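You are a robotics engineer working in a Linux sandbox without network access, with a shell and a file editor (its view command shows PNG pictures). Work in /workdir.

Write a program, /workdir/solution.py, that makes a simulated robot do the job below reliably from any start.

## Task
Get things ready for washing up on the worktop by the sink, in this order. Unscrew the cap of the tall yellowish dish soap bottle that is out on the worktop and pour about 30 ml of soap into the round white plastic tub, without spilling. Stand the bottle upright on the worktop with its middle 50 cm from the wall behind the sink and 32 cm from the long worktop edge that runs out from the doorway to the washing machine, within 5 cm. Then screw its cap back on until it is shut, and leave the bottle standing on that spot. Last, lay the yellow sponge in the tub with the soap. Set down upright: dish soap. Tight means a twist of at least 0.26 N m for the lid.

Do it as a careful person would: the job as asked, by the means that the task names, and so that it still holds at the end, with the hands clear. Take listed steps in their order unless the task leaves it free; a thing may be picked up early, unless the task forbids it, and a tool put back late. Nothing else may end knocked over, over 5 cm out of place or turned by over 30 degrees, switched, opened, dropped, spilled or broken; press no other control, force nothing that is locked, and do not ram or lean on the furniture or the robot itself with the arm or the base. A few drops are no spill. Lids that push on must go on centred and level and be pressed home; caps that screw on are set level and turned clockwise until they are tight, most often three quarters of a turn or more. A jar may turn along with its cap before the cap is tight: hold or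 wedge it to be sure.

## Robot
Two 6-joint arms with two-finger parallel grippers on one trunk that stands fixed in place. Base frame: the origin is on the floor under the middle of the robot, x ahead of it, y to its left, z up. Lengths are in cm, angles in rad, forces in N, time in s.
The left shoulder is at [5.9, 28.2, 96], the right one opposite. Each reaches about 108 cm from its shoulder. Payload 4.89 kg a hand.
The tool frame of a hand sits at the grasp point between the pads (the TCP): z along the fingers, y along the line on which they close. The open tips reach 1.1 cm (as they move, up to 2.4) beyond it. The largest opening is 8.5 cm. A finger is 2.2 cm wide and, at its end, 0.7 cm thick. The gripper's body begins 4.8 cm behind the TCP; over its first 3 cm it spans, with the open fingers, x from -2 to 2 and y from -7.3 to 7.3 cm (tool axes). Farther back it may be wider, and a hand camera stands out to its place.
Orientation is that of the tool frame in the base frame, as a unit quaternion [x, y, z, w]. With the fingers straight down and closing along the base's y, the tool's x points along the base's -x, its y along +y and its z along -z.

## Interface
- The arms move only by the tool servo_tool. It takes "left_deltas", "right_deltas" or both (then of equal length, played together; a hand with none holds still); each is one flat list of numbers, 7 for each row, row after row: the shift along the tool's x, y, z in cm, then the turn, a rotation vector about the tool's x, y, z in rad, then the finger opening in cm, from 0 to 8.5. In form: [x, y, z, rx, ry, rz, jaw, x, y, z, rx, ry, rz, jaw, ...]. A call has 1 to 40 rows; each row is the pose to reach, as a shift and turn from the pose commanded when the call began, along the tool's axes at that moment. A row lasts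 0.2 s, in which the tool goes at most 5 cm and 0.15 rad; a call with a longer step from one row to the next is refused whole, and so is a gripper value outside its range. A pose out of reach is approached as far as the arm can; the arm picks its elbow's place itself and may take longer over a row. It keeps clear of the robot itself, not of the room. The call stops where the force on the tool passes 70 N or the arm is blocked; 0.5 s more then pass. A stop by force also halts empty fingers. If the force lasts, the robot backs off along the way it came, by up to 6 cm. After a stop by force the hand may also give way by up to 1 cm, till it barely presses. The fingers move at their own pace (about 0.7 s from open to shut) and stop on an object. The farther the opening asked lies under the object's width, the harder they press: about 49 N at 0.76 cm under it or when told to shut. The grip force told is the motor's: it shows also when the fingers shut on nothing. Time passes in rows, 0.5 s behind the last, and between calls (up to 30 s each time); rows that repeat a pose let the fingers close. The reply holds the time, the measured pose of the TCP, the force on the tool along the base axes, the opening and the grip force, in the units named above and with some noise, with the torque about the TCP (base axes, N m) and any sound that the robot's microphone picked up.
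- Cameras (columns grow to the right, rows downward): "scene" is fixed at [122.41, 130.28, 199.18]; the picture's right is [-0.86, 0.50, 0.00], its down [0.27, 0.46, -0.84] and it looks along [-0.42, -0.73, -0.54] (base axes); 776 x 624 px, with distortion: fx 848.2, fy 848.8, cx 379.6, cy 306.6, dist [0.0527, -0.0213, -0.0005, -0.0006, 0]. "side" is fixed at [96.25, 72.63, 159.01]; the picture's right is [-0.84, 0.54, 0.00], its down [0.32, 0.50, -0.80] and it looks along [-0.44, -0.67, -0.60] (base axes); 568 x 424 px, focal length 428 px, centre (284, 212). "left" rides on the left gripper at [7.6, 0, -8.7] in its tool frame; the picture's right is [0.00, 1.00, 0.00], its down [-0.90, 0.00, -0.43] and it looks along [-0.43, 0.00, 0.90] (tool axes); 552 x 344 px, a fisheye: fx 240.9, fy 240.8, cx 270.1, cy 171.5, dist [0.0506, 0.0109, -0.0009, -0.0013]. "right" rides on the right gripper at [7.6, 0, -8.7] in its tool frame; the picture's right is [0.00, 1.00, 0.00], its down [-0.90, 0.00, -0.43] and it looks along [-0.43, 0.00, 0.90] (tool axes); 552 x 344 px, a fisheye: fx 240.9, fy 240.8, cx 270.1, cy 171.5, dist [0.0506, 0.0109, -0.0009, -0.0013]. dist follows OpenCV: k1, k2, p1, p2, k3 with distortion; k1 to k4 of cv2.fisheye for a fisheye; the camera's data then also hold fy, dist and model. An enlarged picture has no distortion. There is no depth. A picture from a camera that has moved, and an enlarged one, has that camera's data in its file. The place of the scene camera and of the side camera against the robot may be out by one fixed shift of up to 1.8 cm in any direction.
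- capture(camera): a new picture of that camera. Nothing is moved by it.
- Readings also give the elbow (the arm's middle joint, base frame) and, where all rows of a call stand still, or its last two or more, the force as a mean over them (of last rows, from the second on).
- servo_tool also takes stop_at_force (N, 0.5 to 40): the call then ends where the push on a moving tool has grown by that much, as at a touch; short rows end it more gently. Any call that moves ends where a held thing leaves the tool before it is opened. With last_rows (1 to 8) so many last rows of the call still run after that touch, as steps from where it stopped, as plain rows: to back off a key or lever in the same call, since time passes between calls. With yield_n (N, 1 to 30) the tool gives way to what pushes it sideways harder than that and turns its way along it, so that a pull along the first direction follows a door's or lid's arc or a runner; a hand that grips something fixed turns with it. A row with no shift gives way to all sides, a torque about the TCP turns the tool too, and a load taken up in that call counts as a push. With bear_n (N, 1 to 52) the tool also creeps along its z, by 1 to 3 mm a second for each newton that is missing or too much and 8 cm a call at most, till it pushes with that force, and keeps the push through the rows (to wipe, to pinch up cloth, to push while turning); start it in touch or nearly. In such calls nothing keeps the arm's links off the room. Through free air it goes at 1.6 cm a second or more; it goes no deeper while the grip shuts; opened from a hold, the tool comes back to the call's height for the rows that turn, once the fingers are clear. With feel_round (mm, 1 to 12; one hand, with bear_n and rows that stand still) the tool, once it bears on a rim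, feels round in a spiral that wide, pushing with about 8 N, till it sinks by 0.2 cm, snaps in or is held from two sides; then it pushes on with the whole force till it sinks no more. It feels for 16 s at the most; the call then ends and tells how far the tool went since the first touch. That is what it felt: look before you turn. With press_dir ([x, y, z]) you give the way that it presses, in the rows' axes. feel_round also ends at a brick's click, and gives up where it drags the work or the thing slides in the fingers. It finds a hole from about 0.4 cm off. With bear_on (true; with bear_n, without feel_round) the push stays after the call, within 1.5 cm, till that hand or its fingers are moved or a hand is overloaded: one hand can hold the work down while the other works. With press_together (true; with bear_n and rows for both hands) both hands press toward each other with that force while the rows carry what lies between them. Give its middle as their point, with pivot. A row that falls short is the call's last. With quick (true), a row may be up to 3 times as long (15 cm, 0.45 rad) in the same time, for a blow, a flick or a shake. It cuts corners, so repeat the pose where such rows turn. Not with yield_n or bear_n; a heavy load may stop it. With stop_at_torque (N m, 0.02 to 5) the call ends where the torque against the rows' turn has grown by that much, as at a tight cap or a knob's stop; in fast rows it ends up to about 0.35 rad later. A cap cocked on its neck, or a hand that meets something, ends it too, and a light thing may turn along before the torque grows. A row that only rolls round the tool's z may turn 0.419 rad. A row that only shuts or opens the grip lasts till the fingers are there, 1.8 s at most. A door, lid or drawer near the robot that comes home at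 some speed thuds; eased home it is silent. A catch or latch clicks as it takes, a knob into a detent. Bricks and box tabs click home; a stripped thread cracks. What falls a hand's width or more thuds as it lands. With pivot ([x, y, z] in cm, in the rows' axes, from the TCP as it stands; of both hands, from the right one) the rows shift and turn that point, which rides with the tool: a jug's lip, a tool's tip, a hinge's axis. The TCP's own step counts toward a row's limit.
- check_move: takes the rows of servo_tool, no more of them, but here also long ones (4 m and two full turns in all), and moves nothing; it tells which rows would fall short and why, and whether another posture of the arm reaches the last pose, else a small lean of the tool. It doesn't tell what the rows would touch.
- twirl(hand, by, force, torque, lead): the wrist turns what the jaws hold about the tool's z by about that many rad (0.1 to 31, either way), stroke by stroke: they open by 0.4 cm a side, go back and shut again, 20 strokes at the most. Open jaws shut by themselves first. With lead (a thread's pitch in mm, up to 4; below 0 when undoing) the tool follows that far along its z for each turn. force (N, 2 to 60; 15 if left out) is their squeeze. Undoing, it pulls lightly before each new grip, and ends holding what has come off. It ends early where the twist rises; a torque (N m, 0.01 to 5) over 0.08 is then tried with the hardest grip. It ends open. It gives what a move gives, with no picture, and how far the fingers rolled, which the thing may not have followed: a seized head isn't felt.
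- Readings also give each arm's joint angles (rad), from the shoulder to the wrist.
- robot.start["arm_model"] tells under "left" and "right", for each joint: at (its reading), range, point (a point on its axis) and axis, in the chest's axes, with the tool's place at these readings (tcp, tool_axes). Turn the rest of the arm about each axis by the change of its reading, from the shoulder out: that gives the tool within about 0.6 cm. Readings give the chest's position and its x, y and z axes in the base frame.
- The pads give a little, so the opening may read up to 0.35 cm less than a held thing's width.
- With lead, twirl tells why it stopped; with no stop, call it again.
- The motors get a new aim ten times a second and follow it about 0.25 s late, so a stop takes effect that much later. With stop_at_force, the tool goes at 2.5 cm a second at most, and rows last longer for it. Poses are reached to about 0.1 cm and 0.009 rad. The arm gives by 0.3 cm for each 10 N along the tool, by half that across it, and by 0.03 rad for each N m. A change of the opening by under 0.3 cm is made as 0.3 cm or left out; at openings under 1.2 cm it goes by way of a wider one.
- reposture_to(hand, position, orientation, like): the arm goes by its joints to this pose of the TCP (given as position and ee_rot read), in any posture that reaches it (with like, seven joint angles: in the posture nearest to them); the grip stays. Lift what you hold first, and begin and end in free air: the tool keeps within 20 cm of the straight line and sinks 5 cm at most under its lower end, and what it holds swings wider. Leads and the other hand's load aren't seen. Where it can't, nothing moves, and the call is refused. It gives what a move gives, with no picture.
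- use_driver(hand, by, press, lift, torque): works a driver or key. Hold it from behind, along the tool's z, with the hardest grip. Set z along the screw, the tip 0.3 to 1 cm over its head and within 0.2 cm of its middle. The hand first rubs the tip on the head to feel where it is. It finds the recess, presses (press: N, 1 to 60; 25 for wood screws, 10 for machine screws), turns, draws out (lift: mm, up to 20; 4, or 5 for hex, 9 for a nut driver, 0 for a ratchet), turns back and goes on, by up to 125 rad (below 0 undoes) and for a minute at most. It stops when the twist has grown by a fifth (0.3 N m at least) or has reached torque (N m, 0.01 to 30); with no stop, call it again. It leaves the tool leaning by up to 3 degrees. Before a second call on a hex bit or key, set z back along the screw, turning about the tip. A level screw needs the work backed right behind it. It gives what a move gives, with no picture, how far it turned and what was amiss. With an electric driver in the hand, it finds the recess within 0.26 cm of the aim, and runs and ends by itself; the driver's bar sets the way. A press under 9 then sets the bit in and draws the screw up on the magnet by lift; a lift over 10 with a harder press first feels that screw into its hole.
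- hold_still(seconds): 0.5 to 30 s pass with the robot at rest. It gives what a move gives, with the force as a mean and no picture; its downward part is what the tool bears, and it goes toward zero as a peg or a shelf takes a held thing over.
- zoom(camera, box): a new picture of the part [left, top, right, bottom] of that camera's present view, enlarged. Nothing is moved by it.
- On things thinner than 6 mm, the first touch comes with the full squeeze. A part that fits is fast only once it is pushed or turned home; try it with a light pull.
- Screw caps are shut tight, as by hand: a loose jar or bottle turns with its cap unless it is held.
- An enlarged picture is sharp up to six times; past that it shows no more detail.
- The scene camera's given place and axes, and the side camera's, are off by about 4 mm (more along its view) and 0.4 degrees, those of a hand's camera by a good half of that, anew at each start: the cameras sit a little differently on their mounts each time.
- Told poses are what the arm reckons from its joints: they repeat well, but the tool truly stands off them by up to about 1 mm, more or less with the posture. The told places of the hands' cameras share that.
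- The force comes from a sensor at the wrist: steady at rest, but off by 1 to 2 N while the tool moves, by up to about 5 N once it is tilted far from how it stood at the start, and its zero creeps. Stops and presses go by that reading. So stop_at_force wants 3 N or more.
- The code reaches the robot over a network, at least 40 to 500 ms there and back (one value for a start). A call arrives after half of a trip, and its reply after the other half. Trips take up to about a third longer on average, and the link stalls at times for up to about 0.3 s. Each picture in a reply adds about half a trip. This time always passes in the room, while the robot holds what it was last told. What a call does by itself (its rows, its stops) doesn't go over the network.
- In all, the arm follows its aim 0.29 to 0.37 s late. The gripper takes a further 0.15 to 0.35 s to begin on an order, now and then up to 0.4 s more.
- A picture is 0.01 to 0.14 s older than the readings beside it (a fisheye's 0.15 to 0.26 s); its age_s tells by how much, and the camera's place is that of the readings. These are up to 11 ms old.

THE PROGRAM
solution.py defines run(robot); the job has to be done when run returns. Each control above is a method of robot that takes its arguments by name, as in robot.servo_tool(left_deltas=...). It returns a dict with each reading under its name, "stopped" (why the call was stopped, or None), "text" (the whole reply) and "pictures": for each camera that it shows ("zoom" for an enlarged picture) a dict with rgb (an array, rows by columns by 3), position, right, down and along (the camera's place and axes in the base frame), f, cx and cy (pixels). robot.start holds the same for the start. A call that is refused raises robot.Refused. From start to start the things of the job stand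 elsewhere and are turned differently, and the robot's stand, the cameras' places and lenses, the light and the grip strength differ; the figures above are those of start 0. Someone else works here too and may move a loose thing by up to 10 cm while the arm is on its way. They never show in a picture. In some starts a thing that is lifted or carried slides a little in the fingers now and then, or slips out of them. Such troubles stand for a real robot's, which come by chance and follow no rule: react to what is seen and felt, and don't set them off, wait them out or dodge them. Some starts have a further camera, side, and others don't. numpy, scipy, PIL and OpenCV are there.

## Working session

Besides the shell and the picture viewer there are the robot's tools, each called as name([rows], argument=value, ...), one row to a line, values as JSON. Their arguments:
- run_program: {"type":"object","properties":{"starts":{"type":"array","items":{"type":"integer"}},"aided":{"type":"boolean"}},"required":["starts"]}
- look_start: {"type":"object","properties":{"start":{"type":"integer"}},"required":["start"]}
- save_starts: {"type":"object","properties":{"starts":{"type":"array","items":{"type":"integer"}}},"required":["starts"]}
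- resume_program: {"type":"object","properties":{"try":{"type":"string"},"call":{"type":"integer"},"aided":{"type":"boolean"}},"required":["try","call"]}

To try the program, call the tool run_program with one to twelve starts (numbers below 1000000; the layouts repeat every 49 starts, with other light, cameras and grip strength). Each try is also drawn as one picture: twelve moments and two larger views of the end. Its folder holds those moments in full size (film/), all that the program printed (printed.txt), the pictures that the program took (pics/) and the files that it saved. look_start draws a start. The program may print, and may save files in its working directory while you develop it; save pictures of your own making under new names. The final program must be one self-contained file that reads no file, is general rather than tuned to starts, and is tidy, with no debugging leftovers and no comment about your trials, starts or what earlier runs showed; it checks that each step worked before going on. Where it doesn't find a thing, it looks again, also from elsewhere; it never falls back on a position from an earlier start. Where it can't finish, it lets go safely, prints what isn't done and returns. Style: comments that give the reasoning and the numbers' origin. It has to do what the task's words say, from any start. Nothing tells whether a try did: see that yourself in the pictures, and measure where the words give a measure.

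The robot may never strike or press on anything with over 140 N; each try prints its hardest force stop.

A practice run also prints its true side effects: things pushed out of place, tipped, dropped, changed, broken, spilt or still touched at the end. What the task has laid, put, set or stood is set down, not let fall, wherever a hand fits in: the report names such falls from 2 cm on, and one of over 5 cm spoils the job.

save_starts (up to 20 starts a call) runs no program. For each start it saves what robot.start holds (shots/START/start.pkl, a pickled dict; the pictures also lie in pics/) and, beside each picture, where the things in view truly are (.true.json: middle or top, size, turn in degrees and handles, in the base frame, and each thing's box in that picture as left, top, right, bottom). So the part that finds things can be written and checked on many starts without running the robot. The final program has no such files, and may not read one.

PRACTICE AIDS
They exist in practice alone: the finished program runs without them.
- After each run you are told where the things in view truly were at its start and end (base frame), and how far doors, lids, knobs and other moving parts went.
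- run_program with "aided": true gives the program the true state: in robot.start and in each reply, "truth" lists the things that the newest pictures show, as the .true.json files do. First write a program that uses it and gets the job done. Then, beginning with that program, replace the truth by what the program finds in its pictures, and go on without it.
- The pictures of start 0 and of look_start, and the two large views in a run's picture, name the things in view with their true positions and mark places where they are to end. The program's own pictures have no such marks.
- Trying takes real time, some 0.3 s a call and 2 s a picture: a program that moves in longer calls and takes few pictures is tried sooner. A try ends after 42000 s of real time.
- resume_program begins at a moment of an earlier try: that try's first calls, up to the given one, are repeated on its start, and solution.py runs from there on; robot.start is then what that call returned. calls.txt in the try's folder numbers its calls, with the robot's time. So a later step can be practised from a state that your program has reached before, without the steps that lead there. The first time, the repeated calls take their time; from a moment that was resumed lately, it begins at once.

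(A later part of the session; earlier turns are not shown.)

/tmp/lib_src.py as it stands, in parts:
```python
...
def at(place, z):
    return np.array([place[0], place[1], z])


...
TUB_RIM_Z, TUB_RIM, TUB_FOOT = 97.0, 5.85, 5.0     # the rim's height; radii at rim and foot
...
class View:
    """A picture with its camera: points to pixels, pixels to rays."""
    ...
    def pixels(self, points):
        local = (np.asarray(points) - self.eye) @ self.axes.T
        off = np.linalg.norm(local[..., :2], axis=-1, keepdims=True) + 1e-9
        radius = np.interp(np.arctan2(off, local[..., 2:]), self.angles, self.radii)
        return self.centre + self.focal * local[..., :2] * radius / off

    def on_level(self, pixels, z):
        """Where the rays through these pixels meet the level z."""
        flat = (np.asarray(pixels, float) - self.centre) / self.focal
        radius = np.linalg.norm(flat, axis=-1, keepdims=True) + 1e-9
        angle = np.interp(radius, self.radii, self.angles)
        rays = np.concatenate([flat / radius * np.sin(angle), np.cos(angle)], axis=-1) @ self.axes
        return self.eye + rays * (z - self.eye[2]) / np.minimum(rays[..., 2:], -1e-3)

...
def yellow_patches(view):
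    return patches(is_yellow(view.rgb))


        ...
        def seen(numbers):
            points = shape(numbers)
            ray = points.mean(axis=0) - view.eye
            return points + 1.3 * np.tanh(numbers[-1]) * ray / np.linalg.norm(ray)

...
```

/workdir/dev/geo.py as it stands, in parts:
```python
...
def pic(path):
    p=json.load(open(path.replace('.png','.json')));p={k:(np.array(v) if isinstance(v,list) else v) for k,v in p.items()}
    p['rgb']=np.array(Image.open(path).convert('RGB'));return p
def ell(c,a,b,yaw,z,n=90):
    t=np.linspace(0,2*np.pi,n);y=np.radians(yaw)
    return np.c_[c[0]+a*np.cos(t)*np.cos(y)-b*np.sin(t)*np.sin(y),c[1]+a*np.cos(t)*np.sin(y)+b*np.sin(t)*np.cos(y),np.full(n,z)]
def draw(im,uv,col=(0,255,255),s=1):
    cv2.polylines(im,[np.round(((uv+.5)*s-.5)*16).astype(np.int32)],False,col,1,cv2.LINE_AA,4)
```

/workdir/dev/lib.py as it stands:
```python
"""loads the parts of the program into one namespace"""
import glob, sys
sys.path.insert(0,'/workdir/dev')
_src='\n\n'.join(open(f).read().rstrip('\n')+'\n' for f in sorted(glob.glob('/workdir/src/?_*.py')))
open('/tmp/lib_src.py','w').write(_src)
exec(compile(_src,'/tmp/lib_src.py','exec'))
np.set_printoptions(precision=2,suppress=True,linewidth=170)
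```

run_program(starts=[4942,4940,4991,4923,4945,4920,4911,4948,4910,4915,4907,4930])

```text
start 4942: the program ran to its end; ended at 406 s after 174 calls; force stops 0; side effects: none; picture: runs/047_start4942/film.png
truly, at the start (base frame, cm): dish soap middle [67.2, 29.9, 101.0], turned -80.0 degrees; food tub middle [85.4, -10.7, 93.5], turned 15.0 degrees; sink side worktop top [69.0, 1.0, 90.0], turned 180.0 degrees; sponge middle [60.0, -28.5, 93.0]; lid middle [67.2, 29.9, 111.5], turned -80.0 degrees; cleaning cloth middle [58.5, -26.9, 90.7], its own corners [[68.4, -15.7, 90.4], [66.1, -21.3, 90.8], [56.7, -37.4, 90.2], [66.9, -36.3, 90.3]], 60% lying open
truly, at the end (base frame, cm): dish soap middle [75.0, 10.0, 101.0], turned -154.0 degrees; food tub middle [85.0, -10.8, 93.5], turned 15.0 degrees; sink side worktop top [69.0, 1.0, 90.0], turned 180.0 degrees; sponge middle [85.0, -10.9, 93.5]; cleaning cloth middle [58.5, -26.9, 90.7], its own corners [[68.4, -15.6, 90.4], [66.1, -21.2, 90.8], [56.7, -37.4, 90.2], [66.9, -36.3, 90.3]], 60% lying open; full kitchen roll middle [74.2, -30.5, 100.7], turned 180.0 degrees; lid middle [75.0, 10.0, 111.6], turned -131.0 degrees
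truly, parts that move: coffee mill crank turns from 0 (shut) to 360 (open) degrees: -0 at the start, -0 to -0 on the way, -0 at the end; citrus press lever turns from 0 (shut) to 76 (open) degrees: -0 at the start, -0 to -0 on the way, -0 at the end; coffee mill drawer slides from 0 (shut) to 75 (open) mm: -0 at the start, -0 to -0 on the way, -0 at the end; bread grater crank turns from 0 (shut) to 360 (open) degrees: -0 at the start, -0 to -0 on the way, -0 at the end; spray trigger turns from 0 (shut) to 20 (open) degrees: -0 at the start, -0 to -0 on the way, -0 at the end
Done, with 30 ml poured.

start 4940: the program ran to its end; ended at 443 s after 177 calls; force stops 0; side effects: none; picture: runs/047_start4940/film.png
truly, at the start (base frame, cm): dish soap middle [57.0, 33.9, 101.0], turned 129.0 degrees; food tub middle [68.5, -11.3, 93.5], turned -123.0 degrees; sink side worktop top [79.0, -4.0, 90.0], turned 180.0 degrees; sponge middle [70.0, -33.5, 93.0]; lid middle [57.0, 33.9, 111.5], turned 129.0 degrees
truly, at the end (base frame, cm): dish soap middle [84.7, 5.0, 101.0], turned 12.0 degrees; food tub middle [68.3, -10.7, 93.5], turned -123.0 degrees; sink side worktop top [79.0, -4.0, 90.0], turned 180.0 degrees; sponge middle [68.4, -10.7, 92.6]
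truly, parts that move: coffee mill crank turns from 0 (shut) to 360 (open) degrees: -0 at the start, -0 to -0 on the way, -0 at the end; coffee mill drawer slides from 0 (shut) to 75 (open) mm: -0 at the start, -0 to -0 on the way, -0 at the end; bread grater crank turns from 0 (shut) to 360 (open) degrees: -0 at the start, -0 to -0 on the way, -0 at the end; citrus press lever turns from 0 (shut) to 76 (open) degrees: -0 at the start, -0 to -0 on the way, -0 at the end; spray trigger turns from 0 (shut) to 20 (open) degrees: -0 at the start, -0 to -0 on the way, -0 at the end
Done, with 29 ml poured.

start 4991: the program ran to its end; ended at 411 s after 174 calls; force stops 0; side effects: none; picture: runs/047_start4991/film.png
truly, at the start (base frame, cm): dish soap middle [67.2, 29.9, 101.0], turned -80.0 degrees; food tub middle [85.4, -10.7, 93.5], turned 15.0 degrees; sink side worktop top [69.0, 1.0, 90.0], turned 180.0 degrees; sponge middle [60.0, -28.5, 93.0]; lid middle [67.2, 29.9, 111.5], turned -80.0 degrees
truly, at the end (base frame, cm): dish soap middle [74.7, 10.6, 101.0], turned -148.0 degrees; food tub middle [84.9, -10.8, 93.5], turned 15.0 degrees; sink side worktop top [69.0, 1.0, 90.0], turned 180.0 degrees; sponge middle [84.9, -10.8, 93.4]; cleaning cloth middle [58.5, -27.0, 90.7], its own corners [[68.4, -15.6, 90.4], [66.1, -21.4, 90.8], [56.7, -37.4, 90.2], [66.9, -36.4, 90.3]], 60% lying open; full kitchen roll middle [74.2, -30.5, 100.7], turned 180.0 degrees; lid middle [74.7, 10.6, 111.6], turned -137.0 degrees
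truly, parts that move: coffee mill crank turns from 0 (shut) to 360 (open) degrees: -0 at the start, -0 to -0 on the way, -0 at the end; citrus press lever turns from 0 (shut) to 76 (open) degrees: -0 at the start, -0 to -0 on the way, -0 at the end; coffee mill drawer slides from 0 (shut) to 75 (open) mm: -0 at the start, -0 to -0 on the way, -0 at the end; bread grater crank turns from 0 (shut) to 360 (open) degrees: -0 at the start, -0 to -0 on the way, -0 at the end; spray trigger turns from 0 (shut) to 20 (open) degrees: -0 at the start, -0 to -0 on the way, -0 at the end
Done, with 31 ml poured.

start 4923: the program ran to its end; ended at 529 s after 204 calls; force stops 0; side effects: none; picture: runs/047_start4923/film.png
truly, at the start (base frame, cm): dish soap middle [63.0, 29.4, 101.0], turned -22.0 degrees; food tub middle [85.2, -22.9, 93.5], turned 1.0 degrees; sink side worktop top [64.0, -9.0, 90.0], turned -180.0 degrees; sponge middle [55.0, -38.5, 93.0]; lid middle [63.0, 29.4, 111.5], turned -22.0 degrees
truly, at the end (base frame, cm): dish soap middle [70.9, -0.2, 101.0], turned 24.0 degrees; food tub middle [84.7, -22.3, 93.5], turned 0.0 degrees; sink side worktop top [64.0, -9.0, 90.0], turned -180.0 degrees; sponge middle [84.6, -22.4, 92.6]; lid middle [70.9, -0.2, 111.6], turned 43.0 degrees
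truly, parts that move: coffee mill crank turns from 0 (shut) to 360 (open) degrees: -0 at the start, -0 to -0 on the way, -0 at the end; citrus press lever turns from 0 (shut) to 76 (open) degrees: -0 at the start, -0 to -0 on the way, -0 at the end; coffee mill drawer slides from 0 (shut) to 75 (open) mm: -0 at the start, -0 to -0 on the way, -0 at the end; bread grater crank turns from 0 (shut) to 360 (open) degrees: -0 at the start, -0 to -0 on the way, -0 at the end; spray trigger turns from 0 (shut) to 20 (open) degrees: -0 at the start, -0 to -0 on the way, -0 at the end
Stopped, since the sponge is not in sight. Not done: lay the sponge in the tub, check the bottle's spot.

start 4945: the program ran to its end; ended at 417 s after 177 calls; force stops 0; side effects: none; picture: runs/047_start4945/film.png
truly, at the start (base frame, cm): dish soap middle [79.1, 35.9, 101.0], turned 137.0 degrees; food tub middle [90.7, -6.4, 93.5], turned -71.0 degrees; sink side worktop top [74.0, 1.0, 90.0], turned 180.0 degrees; sponge middle [65.0, -28.5, 93.0]; lid middle [79.1, 35.9, 111.5], turned 137.0 degrees
truly, at the end (base frame, cm): dish soap middle [79.4, 10.0, 101.0], turned -157.0 degrees; food tub middle [91.0, -6.5, 93.5], turned -69.0 degrees; sink side worktop top [74.0, 1.0, 90.0], turned 180.0 degrees; sponge middle [91.0, -6.5, 92.7]
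truly, parts that move: coffee mill crank turns from 0 (shut) to 360 (open) degrees: -0 at the start, -0 to -0 on the way, -0 at the end; citrus press lever turns from 0 (shut) to 76 (open) degrees: -0 at the start, -0 to -0 on the way, -0 at the end; coffee mill drawer slides from 0 (shut) to 75 (open) mm: -0 at the start, -0 to -0 on the way, -0 at the end; bread grater crank turns from 0 (shut) to 360 (open) degrees: -0 at the start, -0 to -0 on the way, -0 at the end; spray trigger turns from 0 (shut) to 20 (open) degrees: -0 at the start, -0 to -0 on the way, -0 at the end
Done, with 31 ml poured.

start 4920: the program ran to its end; ended at 424 s after 174 calls; force stops 0; side effects: none; picture: runs/047_start4920/film.png
truly, at the start (base frame, cm): dish soap middle [68.4, 47.9, 101.0], turned 83.0 degrees; food tub middle [87.7, -5.0, 93.5], turned 119.0 degrees; sink side worktop top [74.0, 6.0, 90.0], turned 180.0 degrees; sponge middle [65.0, -23.5, 93.0]; lid middle [68.4, 47.9, 111.5], turned 83.0 degrees
truly, at the end (base frame, cm): dish soap middle [80.4, 15.1, 101.0], turned 19.0 degrees; food tub middle [87.2, -5.1, 93.5], turned 119.0 degrees; sink side worktop top [74.0, 6.0, 90.0], turned 180.0 degrees; sponge middle [87.2, -5.1, 93.5]; cleaning cloth middle [63.6, -21.9, 90.7], its own corners [[73.4, -10.5, 90.4], [71.1, -16.2, 90.8], [61.7, -32.4, 90.2], [72.0, -31.3, 90.3]], 60% lying open
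truly, parts that move: coffee mill crank turns from 0 (shut) to 360 (open) degrees: -0 at the start, -0 to -0 on the way, -0 at the end; coffee mill drawer slides from 0 (shut) to 75 (open) mm: -0 at the start, -0 to -0 on the way, -0 at the end; citrus press lever turns from 0 (shut) to 76 (open) degrees: -0 at the start, -0 to -0 on the way, -0 at the end; bread grater crank turns from 0 (shut) to 360 (open) degrees: -0 at the start, -0 to -0 on the way, -0 at the end; spray trigger turns from 0 (shut) to 20 (open) degrees: -0 at the start, -0 to -0 on the way, -0 at the end
Done, with 30 ml poured.

start 4911: the program ran to its end; ended at 459 s after 174 calls; force stops 0; side effects: none; picture: runs/047_start4911/film.png
truly, at the start (base frame, cm): dish soap middle [76.6, 35.1, 101.0], turned 59.0 degrees; food tub middle [94.1, 9.9, 93.5], turned -41.0 degrees; sink side worktop top [74.0, 6.0, 90.0], turned 180.0 degrees; sponge middle [65.0, -23.5, 93.0]; lid middle [76.6, 35.1, 111.5], turned 59.0 degrees
truly, at the end (base frame, cm): dish soap middle [79.9, 15.1, 101.0], turned 17.0 degrees; food tub middle [94.0, 10.2, 93.5], turned -40.0 degrees; sink side worktop top [74.0, 6.0, 90.0], turned 180.0 degrees; sponge middle [94.0, 10.2, 93.4]; cleaning cloth middle [63.3, -22.0, 90.7], its own corners [[73.4, -10.7, 90.4], [70.8, -16.5, 90.8], [61.3, -32.4, 90.2], [71.6, -31.5, 90.3]], 61% lying open
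truly, parts that move: coffee mill crank turns from 0 (shut) to 360 (open) degrees: -0 at the start, -0 to -0 on the way, -0 at the end; citrus press lever turns from 0 (shut) to 76 (open) degrees: -0 at the start, -0 to -0 on the way, -0 at the end; coffee mill drawer slides from 0 (shut) to 75 (open) mm: -0 at the start, -0 to -0 on the way, -0 at the end; bread grater crank turns from 0 (shut) to 360 (open) degrees: -0 at the start, -0 to -0 on the way, -0 at the end; spray trigger turns from 0 (shut) to 20 (open) degrees: -0 at the start, -0 to -0 on the way, -0 at the end
Done, with 29 ml poured.

start 4948: the program ran to its end; ended at 464 s after 185 calls; force stops 0; side effects: none; picture: runs/047_start4948/film.png
truly, at the start (base frame, cm): dish soap middle [58.0, 20.0, 101.0], turned -163.0 degrees; food tub middle [90.6, -9.1, 93.5], turned 72.0 degrees; sink side worktop top [79.0, -4.0, 90.0], turned -180.0 degrees; sponge middle [70.0, -33.5, 93.0]; lid middle [58.0, 20.0, 111.5], turned -163.0 degrees
truly, at the end (base frame, cm): dish soap middle [84.4, 5.7, 101.0], turned -159.0 degrees; food tub middle [90.5, -9.1, 93.5], turned 72.0 degrees; sink side worktop top [79.0, -4.0, 90.0], turned -180.0 degrees; sponge middle [90.5, -9.0, 93.4]; cleaning cloth middle [68.2, -31.9, 90.7], its own corners [[78.4, -20.7, 90.4], [75.8, -26.4, 90.8], [66.3, -42.3, 90.2], [76.5, -41.4, 90.3]], 61% lying open
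truly, parts that move: coffee mill crank turns from 0 (shut) to 360 (open) degrees: -0 at the start, -0 to -0 on the way, -0 at the end; coffee mill drawer slides from 0 (shut) to 75 (open) mm: -0 at the start, -0 to -0 on the way, -0 at the end; citrus press lever turns from 0 (shut) to 76 (open) degrees: -0 at the start, -0 to -0 on the way, -0 at the end; spray trigger turns from 0 (shut) to 20 (open) degrees: -0 at the start, -0 to -0 on the way, -0 at the end
Stopped, since the sponge is not in sight. Not done: lay the sponge in the tub, check the bottle's spot.

start 4910: the program ran to its end; ended at 475 s after 200 calls; force stops 0; side effects: none; picture: runs/047_start4910/film.png
truly, at the start (base frame, cm): dish soap middle [78.5, 31.0, 101.0], turned -178.0 degrees; food tub middle [85.1, -10.0, 93.5], turned 23.0 degrees; sink side worktop top [74.0, 1.0, 90.0], turned 180.0 degrees; sponge middle [65.0, -28.5, 93.0]
truly, at the end (base frame, cm): dish soap middle [79.4, 10.3, 101.0], turned -157.0 degrees; food tub middle [84.6, -9.9, 93.5], turned 24.0 degrees; sink side worktop top [74.0, 1.0, 90.0], turned 180.0 degrees; sponge middle [84.6, -9.9, 93.1]; cleaning cloth middle [63.6, -27.0, 90.7], its own corners [[73.5, -15.6, 90.4], [71.2, -21.3, 90.8], [61.7, -37.4, 90.2], [72.0, -36.4, 90.3]], 60% lying open
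truly, parts that move: coffee mill crank turns from 0 (shut) to 360 (open) degrees: -0 at the start, -0 to -0 on the way, -0 at the end; citrus press lever turns from 0 (shut) to 76 (open) degrees: -0 at the start, -0 to -0 on the way, -0 at the end; coffee mill drawer slides from 0 (shut) to 75 (open) mm: -0 at the start, -0 to -0 on the way, -0 at the end; bread grater crank turns from 0 (shut) to 360 (open) degrees: -0 at the start, -0 to -0 on the way, -0 at the end; spray trigger turns from 0 (shut) to 20 (open) degrees: -0 at the start, -0 to -0 on the way, -0 at the end
Stopped, since the sponge is not in sight. Not done: lay the sponge in the tub, check the bottle's spot.

start 4915: the program ran to its end; ended at 421 s after 160 calls; force stops 0; side effects: none; picture: runs/047_start4915/film.png
truly, at the start (base frame, cm): dish soap middle [51.1, 41.5, 101.0], turned 54.0 degrees; food tub middle [77.2, -9.4, 93.5], turned 178.0 degrees; sink side worktop top [69.0, 1.0, 90.0], turned -180.0 degrees; sponge middle [60.0, -28.5, 93.0]; lid middle [51.1, 41.5, 111.5], turned 54.0 degrees; cleaning cloth middle [58.5, -26.9, 90.7], its own corners [[68.4, -15.6, 90.4], [66.1, -21.3, 90.8], [56.8, -37.3, 90.2], [66.9, -36.3, 90.3]], 60% lying open
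truly, at the end (base frame, cm): dish soap middle [75.1, 10.2, 101.0], turned 22.0 degrees; food tub middle [76.7, -9.4, 93.5], turned 177.0 degrees; sink side worktop top [69.0, 1.0, 90.0], turned -180.0 degrees; sponge middle [76.7, -9.4, 93.0]; cleaning cloth middle [58.6, -26.9, 90.7], its own corners [[68.4, -15.5, 90.4], [66.1, -21.2, 90.8], [56.8, -37.3, 90.2], [67.0, -36.2, 90.3]], 60% lying open; full kitchen roll middle [74.2, -30.5, 100.7], turned -180.0 degrees; lid middle [75.1, 10.2, 111.6], turned 53.0 degrees
truly, parts that move: coffee mill crank turns from 0 (shut) to 360 (open) degrees: -0 at the start, -0 to -0 on the way, -0 at the end; coffee mill drawer slides from 0 (shut) to 75 (open) mm: -0 at the start, -0 to -0 on the way, -0 at the end; bread grater crank turns from 0 (shut) to 360 (open) degrees: -0 at the start, -0 to -0 on the way, -0 at the end; spray trigger turns from 0 (shut) to 20 (open) degrees: -0 at the start, -0 to -0 on the way, -0 at the end; citrus press lever turns from 0 (shut) to 76 (open) degrees: -0 at the start, -0 to -0 on the way, -0 at the end
Done, with 30 ml poured.

start 4907: the program ran to its end; ended at 416 s after 173 calls; force stops 0; side effects: none; picture: runs/047_start4907/film.png
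truly, at the start (base frame, cm): dish soap middle [69.4, 30.7, 101.0], turned 106.0 degrees; food tub middle [54.4, 0.7, 93.5], turned 6.0 degrees; sink side worktop top [69.0, 1.0, 90.0], turned 180.0 degrees; sponge middle [60.0, -28.5, 93.0]; lid middle [69.4, 30.7, 111.5], turned 106.0 degrees; cleaning cloth middle [58.5, -26.9, 90.7], its own corners [[68.4, -15.7, 90.4], [66.1, -21.3, 90.8], [56.7, -37.4, 90.2], [66.9, -36.3, 90.3]], 60% lying open
truly, at the end (base frame, cm): dish soap middle [75.5, 9.9, 101.0], turned 18.0 degrees; food tub middle [54.3, 0.5, 93.5], turned 7.0 degrees; sink side worktop top [69.0, 1.0, 90.0], turned 180.0 degrees; sponge middle [54.3, 0.5, 92.6]; cleaning cloth middle [58.7, -26.9, 90.7], its own corners [[68.5, -15.5, 90.4], [66.2, -21.2, 90.8], [56.8, -37.4, 90.2], [67.1, -36.3, 90.3]], 60% lying open; full kitchen roll middle [74.2, -30.5, 100.7], turned 180.0 degrees; lid middle [75.5, 9.9, 111.6], turned 50.0 degrees
truly, parts that move: coffee mill crank turns from 0 (shut) to 360 (open) degrees: -0 at the start, -0 to -0 on the way, -0 at the end; citrus press lever turns from 0 (shut) to 76 (open) degrees: -0 at the start, -0 to -0 on the way, -0 at the end; coffee mill drawer slides from 0 (shut) to 75 (open) mm: -0 at the start, -0 to -0 on the way, -0 at the end; spray trigger turns from 0 (shut) to 20 (open) degrees: -0 at the start, -0 to -0 on the way, -0 at the end
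Done, with 31 ml poured.

start 4930: the program ran to its end; ended at 479 s after 174 calls; force stops 0; side effects: none; picture: runs/047_start4930/film.png
truly, at the start (base frame, cm): dish soap middle [76.1, 48.7, 101.0], turned 116.0 degrees; food tub middle [70.9, -6.4, 93.5], turned -110.0 degrees; sink side worktop top [79.0, -4.0, 90.0], turned -180.0 degrees; sponge middle [70.0, -33.5, 93.0]
truly, at the end (base frame, cm): dish soap middle [85.5, 5.1, 101.0], turned 17.0 degrees; food tub middle [71.0, -6.0, 93.5], turned -110.0 degrees; sink side worktop top [79.0, -4.0, 90.0], turned -180.0 degrees; sponge middle [71.0, -6.0, 92.7]; cleaning cloth middle [68.5, -31.9, 90.7], its own corners [[78.4, -20.6, 90.4], [76.1, -26.2, 90.8], [66.7, -42.3, 90.2], [76.9, -41.3, 90.3]], 60% lying open
truly, parts that move: coffee mill crank turns from 0 (shut) to 360 (open) degrees: -0 at the start, -0 to -0 on the way, -0 at the end; coffee mill drawer slides from 0 (shut) to 75 (open) mm: -0 at the start, -0 to -0 on the way, -0 at the end; citrus press lever turns from 0 (shut) to 76 (open) degrees: -0 at the start, -0 to -0 on the way, -0 at the end; bread grater crank turns from 0 (shut) to 360 (open) degrees: -0 at the start, -0 to -0 on the way, -0 at the end; spray trigger turns from 0 (shut) to 20 (open) degrees: -0 at the start, -0 to -0 on the way, -0 at the end
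Done, with 28 ml poured.
```

```bash
cd /workdir; for s in 4923 4948 4910; do echo == $s; tail -42 runs/047_start$s/calls.txt | awk '{printf "%s:%s:%s ", $1,$2,substr($4,1,4)}'; echo; ls runs/047_start$s/pics | grep png | tail -20 | tr '\n' ' '; echo; done; grep -n "def yellow_patches" -B2 -A22 src/d_find.py
```

```text
== 4923
163:411.1:serv 164:417.8:serv 165:420.5:serv 166:421.8:serv 167:428.1:serv 168:430.6:serv 169:432.9:serv 170:433.2:zoom 171:433.9:capt 172:436.4:serv 173:442.6:serv 174:445.1:serv 175:447.2:serv 176:447.4:zoom 177:448.1:capt 178:450.5:serv 179:456.7:serv 180:459.0:serv 181:461.3:serv 182:461.5:zoom 183:462.2:capt 184:464.5:serv 185:470.7:serv 186:473.0:serv 187:479.6:serv 188:483.7:serv 189:483.9:capt 190:485.8:zoom 191:489.1:serv 192:489.4:capt 193:495.7:serv 194:495.9:capt 195:500.2:serv 196:500.4:capt 197:505.5:serv 198:505.7:capt 199:514.0:serv 200:514.2:capt 201:518.1:serv 202:520.5:serv 203:522.6:serv 204:529.1:serv 
173_zoom.png 174_zoom.png 180_zoom.png 186_zoom.png 187_right.png 197_zoom.png 198_right.png 208_zoom.png 209_right.png 214_zoom.png 215_right.png 221_zoom.png 222_right.png 229_left.png 230_zoom.png 232_left.png 234_left.png 236_left.png 238_left.png 241_left.png 
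== 4948
144:355.0:capt 145:356.9:serv 146:362.3:serv 147:364.6:serv 148:365.8:serv 149:371.7:serv 150:373.9:serv 151:375.6:serv 152:375.8:zoom 153:376.5:capt 154:378.4:serv 155:383.8:serv 156:386.0:serv 157:387.8:serv 158:388.0:zoom 159:388.7:capt 160:390.5:serv 161:396.0:serv 162:398.2:serv 163:400.0:serv 164:400.2:zoom 165:400.9:capt 166:402.8:serv 167:408.3:serv 168:410.6:serv 169:419.0:serv 170:423.2:serv 171:423.4:capt 172:425.2:zoom 173:428.5:serv 174:428.7:capt 175:434.5:serv 176:434.7:capt 177:440.3:serv 178:440.5:capt 179:445.4:serv 180:445.6:capt 181:452.6:serv 182:452.8:capt 183:456.1:serv 184:457.7:serv 185:463.9:serv 
158_zoom.png 159_zoom.png 162_zoom.png 168_zoom.png 169_left.png 179_zoom.png 180_left.png 190_zoom.png 191_left.png 196_zoom.png 197_left.png 203_zoom.png 204_left.png 211_left.png 212_zoom.png 214_left.png 216_left.png 218_left.png 221_left.png 223_left.png 
== 4910
159:370.7:capt 160:372.5:serv 161:379.1:serv 162:381.6:serv 163:382.8:serv 164:388.5:serv 165:390.6:serv 166:392.3:serv 167:392.4:zoom 168:393.0:capt 169:394.8:serv 170:400.5:serv 171:402.6:serv 172:404.3:serv 173:404.4:zoom 174:404.8:capt 175:406.7:serv 176:412.4:serv 177:414.5:serv 178:416.2:serv 179:416.3:zoom 180:416.7:capt 181:418.4:serv 182:424.0:serv 183:426.1:serv 184:434.3:serv 185:437.9:serv 186:438.0:capt 187:439.6:zoom 188:442.8:serv 189:442.9:capt 190:448.6:serv 191:448.7:capt 192:454.2:serv 193:454.3:capt 194:459.6:serv 195:459.6:capt 196:464.9:serv 197:465.0:capt 198:468.1:serv 199:469.7:serv 200:475.2:serv 
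174_zoom.png 175_zoom.png 177_zoom.png 184_zoom.png 185_left.png 195_zoom.png 196_left.png 205_zoom.png 206_left.png 212_zoom.png 213_left.png 218_zoom.png 219_left.png 226_left.png 227_zoom.png 229_left.png 232_left.png 234_left.png 236_left.png 238_left.png 
62-
63-
64:def yellow_patches(view):
65-    return patches(is_yellow(view.rgb))
66-
67-
68-def fit_outline(view, patch, shape, guess):
69-    """The numbers for which shape's points fill the patch, and the misfit in cm.
70-
71-    Outlines are compared by how far they reach in 36 directions; a few of them may be off
72-    where something stands in front.
73-    """
74-    ways = rings(np.zeros(3), [(0, 1)], 36)[:, :2].T
75-    reach = (patch @ ways).max(axis=0)
76-
77-    def misfit(numbers):
78-        points = shape(numbers)
79-        return (((view.pixels(points) @ ways).max(axis=0) - reach)
80-                * np.linalg.norm(points.mean(axis=0) - view.eye) / view.focal[0])
81-
82-    rough = least_squares(misfit, guess, loss="soft_l1", f_scale=0.2)
83-    fine = least_squares(misfit, rough.x, loss="cauchy", f_scale=0.08)
84-    return fine.x, np.percentile(np.abs(fine.fun), 70)
85-
86-
```

```bash
cd /workdir; sed -n 1,256p src/d_find.py
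```

```text
# ---------------------------------------------------------------- finding things
# Colours are judged by ratios, since brightness and cast differ between cameras. Each limit
# on a colour, a score or a misfit lies between the thing's own values and its look-alikes'.

def find_corner(view):
    """Where the long edge meets the wall, and the edge's turn; None if not seen.

    In a map from above, the wood is framed by two dark lines: the edge's strip, 0.8 cm wide
    and the longest such line, and the upstand on the wall, 1.9 cm thick.
    """
    cell = 0.25
    u, v = np.meshgrid(np.arange(20, 85, cell), np.arange(-85, 50, cell))   # the arms' reach

    def steps(angle):
        grid = np.stack([u, v, np.full_like(u, WORKTOP)], axis=-1) @ turn(UP, angle).T
        rgb = np.nan_to_num(view.sample(view.rgb, view.pixels(grid)), nan=1)
        light, wood = np.log(rgb[..., 0]), rgb[..., 0] > 1.15 * rgb[..., 2]
        return grid, *(np.tanh(np.roll(light, -2, axis) - np.roll(light, 2, axis))
                       * np.roll(wood, -2, axis) * (np.roll(light, 2, axis) > 2)
                       for axis in (1, 0))

    angle = max(rad(np.arange(-15, 15.1, 0.5)), key=lambda a: steps(a)[1].mean(axis=0).max())
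    grid, along_edge, along_wall = steps(angle)
    column = along_edge.mean(axis=0).argmax()
    upstand = np.median(along_wall[:, column + 2:column + 22], axis=1)
    row = upstand.argmax()
    if min(upstand[row], np.median(along_edge[row:row + 160, column])) < 0.25:
        return None
    return at(grid[row, column] - turn(UP, angle) @ [0.8, 1.9, 0], 0), angle


def rings(middle, levels, count=72):
    """Points on level circles, each (height over the middle, radius), round the middle."""
    around = np.linspace(0, 2 * np.pi, count, endpoint=False)
    circle = np.c_[np.cos(around), np.sin(around), 0 * around]
    return np.vstack([middle + height * UP + radius * circle for height, radius in levels])


def patches(mask, least=25, most=8):
    """The pixels of the mask's largest patches."""
    count, labels, stats, _ = cv2.connectedComponentsWithStats(mask.astype(np.uint8))
    areas = stats[:, cv2.CC_STAT_AREA]
    order = sorted(range(1, count), key=lambda k: -areas[k])[:most]
    return [np.argwhere(labels == k)[:, ::-1] for k in order if areas[k] >= least]


def red_patches(view, deepest=0.55):
    """Cap and ring, also under glare; oranges and wood differ in green and blue. Folds of the
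    pink cloth are as red as the glare, so a tenth of a patch has to be of a deeper red."""
    red, green, blue = np.moveaxis(view.rgb, -1, 0)
    redness = (red - green - 1.7 * np.abs(green - blue)) / red
    return [patch for patch in patches((redness > 0.28) & (red > 40))
            if np.percentile(redness[patch[:, 1], patch[:, 0]], 90) > deepest]


def is_yellow(rgb):
    """The sponge holds far less blue than wood or soap do, and more green than an orange.
    Where it is overexposed, only its blue can still grow, so more of that is allowed."""
    red, green, blue = np.moveaxis(rgb, -1, 0)
    return ((blue < np.where(green > 245, 0.55, 0.31) * red)
            & (green > 0.7 * red) & (red > 0.95 * green) & (red > 40))


def yellow_patches(view):
    return patches(is_yellow(view.rgb))


def fit_outline(view, patch, shape, guess):
    """The numbers for which shape's points fill the patch, and the misfit in cm.

    Outlines are compared by how far they reach in 36 directions; a few of them may be off
    where something stands in front.
    """
    ways = rings(np.zeros(3), [(0, 1)], 36)[:, :2].T
    reach = (patch @ ways).max(axis=0)

    def misfit(numbers):
        points = shape(numbers)
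        return (((view.pixels(points) @ ways).max(axis=0) - reach)
                * np.linalg.norm(points.mean(axis=0) - view.eye) / view.focal[0])

    rough = least_squares(misfit, guess, loss="soft_l1", f_scale=0.2)
    fine = least_squares(misfit, rough.x, loss="cauchy", f_scale=0.08)
    return fine.x, np.percentile(np.abs(fine.fun), 70)


def best_fit(view, room, candidates, z, shape, guesses):
    """The numbers and the misfit of the best fit among the patches over the worktop."""
    fits = []
    for patch in candidates:
        middle = view.on_level(patch.mean(axis=0), z)
        if room.in_work_area(middle):
            fits += [fit_outline(view, patch, shape, [*middle[:2], *more]) for more in guesses]
    return min(fits, key=lambda fit: fit[1], default=(None, np.inf))


def bare_ring(place):
    return rings(at(place, RING_Z), [(0, CAP_RADIUS)])


def capped_ring(place):
    ends = [(CAP_HEIGHT / 2, CAP_RADIUS), (-CAP_HEIGHT / 2, CAP_RADIUS)]
    return np.vstack([rings(at(place, CAP_Z), ends), bare_ring(place)])


def find_bottle(view, room):
    """The cap's place on the standing bottle and the bottle's turn, or None."""
    # Glare can take the cap's top out of its patch; with a loose cap about, more is asked.
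    shapes, limit = ([capped_ring], 0.8) if room.shut else ([capped_ring, bare_ring], 0.55)
    place, misfit = min((best_fit(view, room, red_patches(view), CAP_Z, shape, [()])
                         for shape in shapes), key=lambda fit: fit[1])
    return (at(place, CAP_Z), find_bottle_turn(view, place)) if misfit < limit else None


def flat_cap(place):
    return rings(at(place, WORKTOP + CAP_HEIGHT / 2), CAP[0])


def rolling_cap(numbers):
    on_its_side = turn(UP, numbers[2]) @ turn([0, 1, 0], np.pi / 2)
    return at(numbers, WORKTOP + CAP_RADIUS) + rings(np.zeros(3), CAP[0]) @ on_its_side.T


def hollowness(view, middle, axis):
    """How much darker an end of the cap is inside than on its brim: the open one by 0.4 or
    more, the closed one by 0.2 at most, under a shadow."""
    ahead = Rotation.align_vectors([axis], [UP])[0].as_matrix()
    circles = [middle + rings(np.zeros(3), [(CAP_HEIGHT / 2, radius)]) @ ahead.T
               for radius in (1.1, 1.38, 1.48)]
    inside, *brim = (view.sample(view.rgb[..., 0], view.pixels(circle)) for circle in circles)
    return 1 - np.nanmedian(inside / np.maximum(*brim))


def find_cap(view, room):
    """The middle of the cap on the worktop and the direction of its closed end, or None."""
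    def fit(shape, guesses):
        # The camera's place may be out by about 1 cm along its view. That changes the cap's
        # size in the picture as much as its lie does, so a last number makes up for it.
        def seen(numbers):
            points = shape(numbers)
            ray = points.mean(axis=0) - view.eye
            return points + 1.3 * np.tanh(numbers[-1]) * ray / np.linalg.norm(ray)

        return best_fit(view, room, red_patches(view), WORKTOP + 1, seen, guesses)

    flat, flat_misfit = fit(flat_cap, [(0,)])
    side, side_misfit = fit(rolling_cap, [(0, 0), (1, 0), (2, 0)])
    # The ring on the bottle is as red, so the fit has to be good to about a pixel.
    if min(flat_misfit, side_misfit) > 0.1 + 35 / view.focal[0]:
        return None
    if flat_misfit < 1.3 * side_misfit:
        middle, axis = at(flat, WORKTOP + CAP_HEIGHT / 2), UP
    else:
        middle, axis = at(side, WORKTOP + CAP_RADIUS), heading(side[2])
    facing = axis @ (view.eye - middle) / np.linalg.norm(view.eye - middle)
    if abs(facing) < 0.45:      # neither end shows well, so what was seen before stands
        return middle, axis if axis @ room.turns.get("cap", UP) >= 0 else -axis
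    axis = axis * np.sign(facing)
    return middle, -axis if hollowness(view, middle, axis) > 0.3 else axis


def contrast(view, colour, pixels, across):
    """How much the colour changes from one side of each pixel to the other."""
    step = view.sample(colour, pixels + across) - view.sample(colour, pixels - across)
    return np.nan_to_num(np.linalg.norm(step, axis=-1))


def find_bottle_turn(view, place):
    """The azimuth of the bottle's long axis: that whose outline runs along changes of colour."""
    colour = np.log(view.rgb)
    colour = np.dstack([4 * (colour[..., 0] - colour[..., 1]), colour[..., 2]])
    oval = rings(np.zeros(3), [(0, 1)]) * [*BODY, 0]
    scale = view.focal[0] / np.linalg.norm(at(place, 97) - view.eye)
    # The body may stand up to 0.16 cm off the place that the cap gave.
    nudges = rings(np.zeros(3), [(0, 0), (0, 0.08), (0, 0.16)], 8)[7:, None, :2] * scale

    def score(azimuth):
        ring = oval @ turn(UP, azimuth).T
        corners = view.pixels(np.vstack([ring + at(place, z) for z in (WORKTOP, SHOULDER_Z)]))
        hull = cv2.convexHull(corners.astype(np.float32))[:, 0]
        hull = np.vstack([hull, hull[0]])
        run = np.r_[0, np.cumsum(np.linalg.norm(np.diff(hull, axis=0), axis=1))]
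        edge = np.stack([np.interp(np.linspace(0, run[-1], 200), run, c) for c in hull.T], axis=1)
        normal = np.gradient(edge, axis=0)[:, ::-1] * [1, -1]
        normal *= 0.1 * scale / np.linalg.norm(normal, axis=1, keepdims=True)
        return np.tanh(contrast(view, colour, edge + nudges, normal) / 0.5).mean(axis=1).max()

    return max(rad(np.arange(0, 180, 2)), key=score)


def tub_scores(view, places, band):
    """How well a tub at each place is borne out: white just inside its outline, and bluer
    there than just outside. The grey of the grippers is too dark to pass for white."""
    out = rings(np.zeros(3), [(0, 1)], 48)
    rim = places[:, None] * [1, 1, 0] + TUB_RIM * out + TUB_RIM_Z * UP
    slope = (TUB_RIM - TUB_FOOT) / (TUB_RIM_Z - WORKTOP)
    facing = dot(out - slope * UP, view.eye - rim)[..., None] > 0
    edge = rim + facing * (slope * out + UP) * (WORKTOP - TUB_RIM_Z)
    inner, outer = (view.sample(view.rgb, view.pixels(edge + by * out)) for by in (-band, band))
    red, green, blue = np.moveaxis(np.log(inner / outer), -1, 0)
    white = (np.clip((inner.min(axis=-1) / inner.max(axis=-1) - 0.6) / 0.15, 0, 1)
             * np.clip((green + 0.6) / 0.3, 0, 1))
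    step = np.tanh(4 * np.maximum(blue - red, blue * (inner[..., 2] > 60)))
    seen = np.isfinite(step) & (outer.max(axis=-1) > 12) & ~is_yellow(inner) & ~is_yellow(outer)
    return np.where(seen, white * step, 0).sum(axis=1) / np.maximum(seen.sum(axis=1), 30)


def find_tub(view, room):
    """The middle of the tub's rim and its axis, or None.

    Other things match half its outline at most. Where the tub was last seen, less will do,
    since the hand and its load may hide the rest.
    """
    places = np.array([room.place(u, v, TUB_RIM_Z) for u in range(0, 56) for v in range(8, 100)])
    places = places[room.fixture_gaps(places) > 3]
    rough = tub_scores(view, places, 0.9)
    guesses = [room.things["tub"]] if "tub" in room.things else []
    for _ in range(3):
        guesses.append(places[rough.argmax()])
        rough[np.linalg.norm(places - guesses[-1], axis=1) < 4] = -1
    grid = np.array([[x, y, 0] for x in range(-4, 5) for y in range(-4, 5)])
    fits = []
    for best in guesses:
        for band, cell in ((0.5, 0.3), (0.3, 0.1)):
            scores = tub_scores(view, best + cell * grid, band)
            best = best + cell * grid[scores.argmax()]
        known = "tub" in room.things and apart(best, room.things["tub"]) < 1.5
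        fits.append((scores.max() + 0.15 * known, best))
    score, best = max(fits, key=lambda fit: fit[0])
    return (best, UP) if score > 0.58 else None


def sponge_points(middle, axes, size=SPONGE):
    """The sponge as a block whose upright edges are rounded by 0.7 cm."""
    corners = np.array([[x, y, z] for x in (-1, 1) for y in (-1, 1) for z in (-1, 1)])
    points = [rings(corner * (size / 2 - [0.7, 0.7, 0]), [(0, 0.7)], 12) for corner in corners]
    return middle + np.vstack(points) @ axes.T


def find_sponge(view, room):
    """The sponge's middle and the azimuth of its length, or None.

    Its height is fitted too, as it may lie on the folded cloth or on the worktop. A sponge
    that has fallen onto its long edge is told as a flat one with the same top.
    """
    guesses, fits = [(93.0, rad(azimuth)) for azimuth in (0, 60, 120)], []
    for size, doubt in ((SPONGE, 1), (SPONGE[[0, 2, 1]], 2)):
        found, misfit = best_fit(
            view, room, yellow_patches(view), 93.0,
            lambda numbers: sponge_points(numbers[:3], turn(UP, numbers[3]), size), guesses)
        if misfit < 0.45 and 89 < found[2] < 99:
            fits.append((doubt * misfit, found[:3] + (size[2] - SPONGE[2]) / 2 * UP, found[3]))
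    return min(fits, key=lambda fit: fit[0])[1:] if fits else None


def find_held_sponge(view, expected, azimuth):
```

```bash
cd /workdir; cat > dev/t_settle.py <<'E'
"""the pictures of the in-tub check, with the true rim and the pixels that count as outside"""
import sys; sys.path.insert(0,'/workdir/dev')
import lib; from lib import *
import geo
from PIL import Image
cases=[('4923',(198,209,215,222),'right',(84.7,-22.3)),('4948',(180,191,197,204),'left',(90.5,-9.1)),('4910',(196,206,213,219),'left',(84.6,-9.9))]
rows=[]
for s,ns,cam,tub in cases:
    row=[]
    for n in ns:
        p=geo.pic(f'/workdir/runs/047_start{s}/pics/{n}_{cam}.png');v=View(p);t=at(tub,97);im=p['rgb'].copy()
        P=yellow_patches(v);seen=[(q,v.on_level(q,97)-t) for q in P];seen=[x for x in seen if np.linalg.norm(x[1].mean(0))<TUB_RIM]
        q,pts=seen[0];r=np.linalg.norm(pts,axis=1);out=r>TUB_RIM+.2
        print(s,n,[len(x[0]) for x in seen],'outside',out.sum(),'rmax',r.max().round(2),pts[out].mean(0) if out.any() else '', 'eye',v.eye-t)
        im[q[out,1],q[out,0]]=(255,0,0)
        c=v.pixels(t);x0=int(np.clip(c[0]-120,0,552-240));im=cv2.resize(im[:240,x0:x0+240],None,fx=2,fy=2,interpolation=cv2.INTER_CUBIC)
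        geo.draw(im,v.pixels(geo.ell(tub,TUB_RIM,TUB_RIM,0,97))-[x0,0],(0,120,255),2);row.append(im)
    rows.append(np.hstack(row))
Image.fromarray(np.vstack(rows)).save('/tmp/settle.png')
E
python3 dev/t_settle.py
```

```text
4923 198 [11321] outside 269 rmax 7.14 [ 2.39 -5.49  0.  ] eye [-7.33  9.4  10.34]
4923 209 [8905] outside 0 rmax 5.91  eye [-6.67  9.43 10.3 ]
4923 215 [8581] outside 0 rmax 5.89  eye [-6.95  9.41 10.44]
4923 222 [8450] outside 0 rmax 5.91  eye [-6.56  9.7  10.34]
4948 180 [11158] outside 25 rmax 6.32 [ 4.89 -3.7   0.  ] eye [-12.31  -1.22   8.34]
4948 191 [9986] outside 0 rmax 5.42  eye [-11.33  -1.3    8.42]
4948 197 [9136] outside 0 rmax 5.47  eye [-11.71  -1.46   8.35]
4948 204 [9193] outside 0 rmax 5.45  eye [-11.64  -1.49   8.37]
4910 196 [11206] outside 17 rmax 6.31 [5.89 1.74 0.  ] eye [-11.89   1.81   8.34]
4910 206 [9389] outside 0 rmax 5.48  eye [-11.02   1.29   8.35]
4910 213 [9150] outside 0 rmax 5.49  eye [-11.14   1.4    8.32]
4910 219 [8994] outside 0 rmax 5.46  eye [-11.31   1.41   8.44]
```

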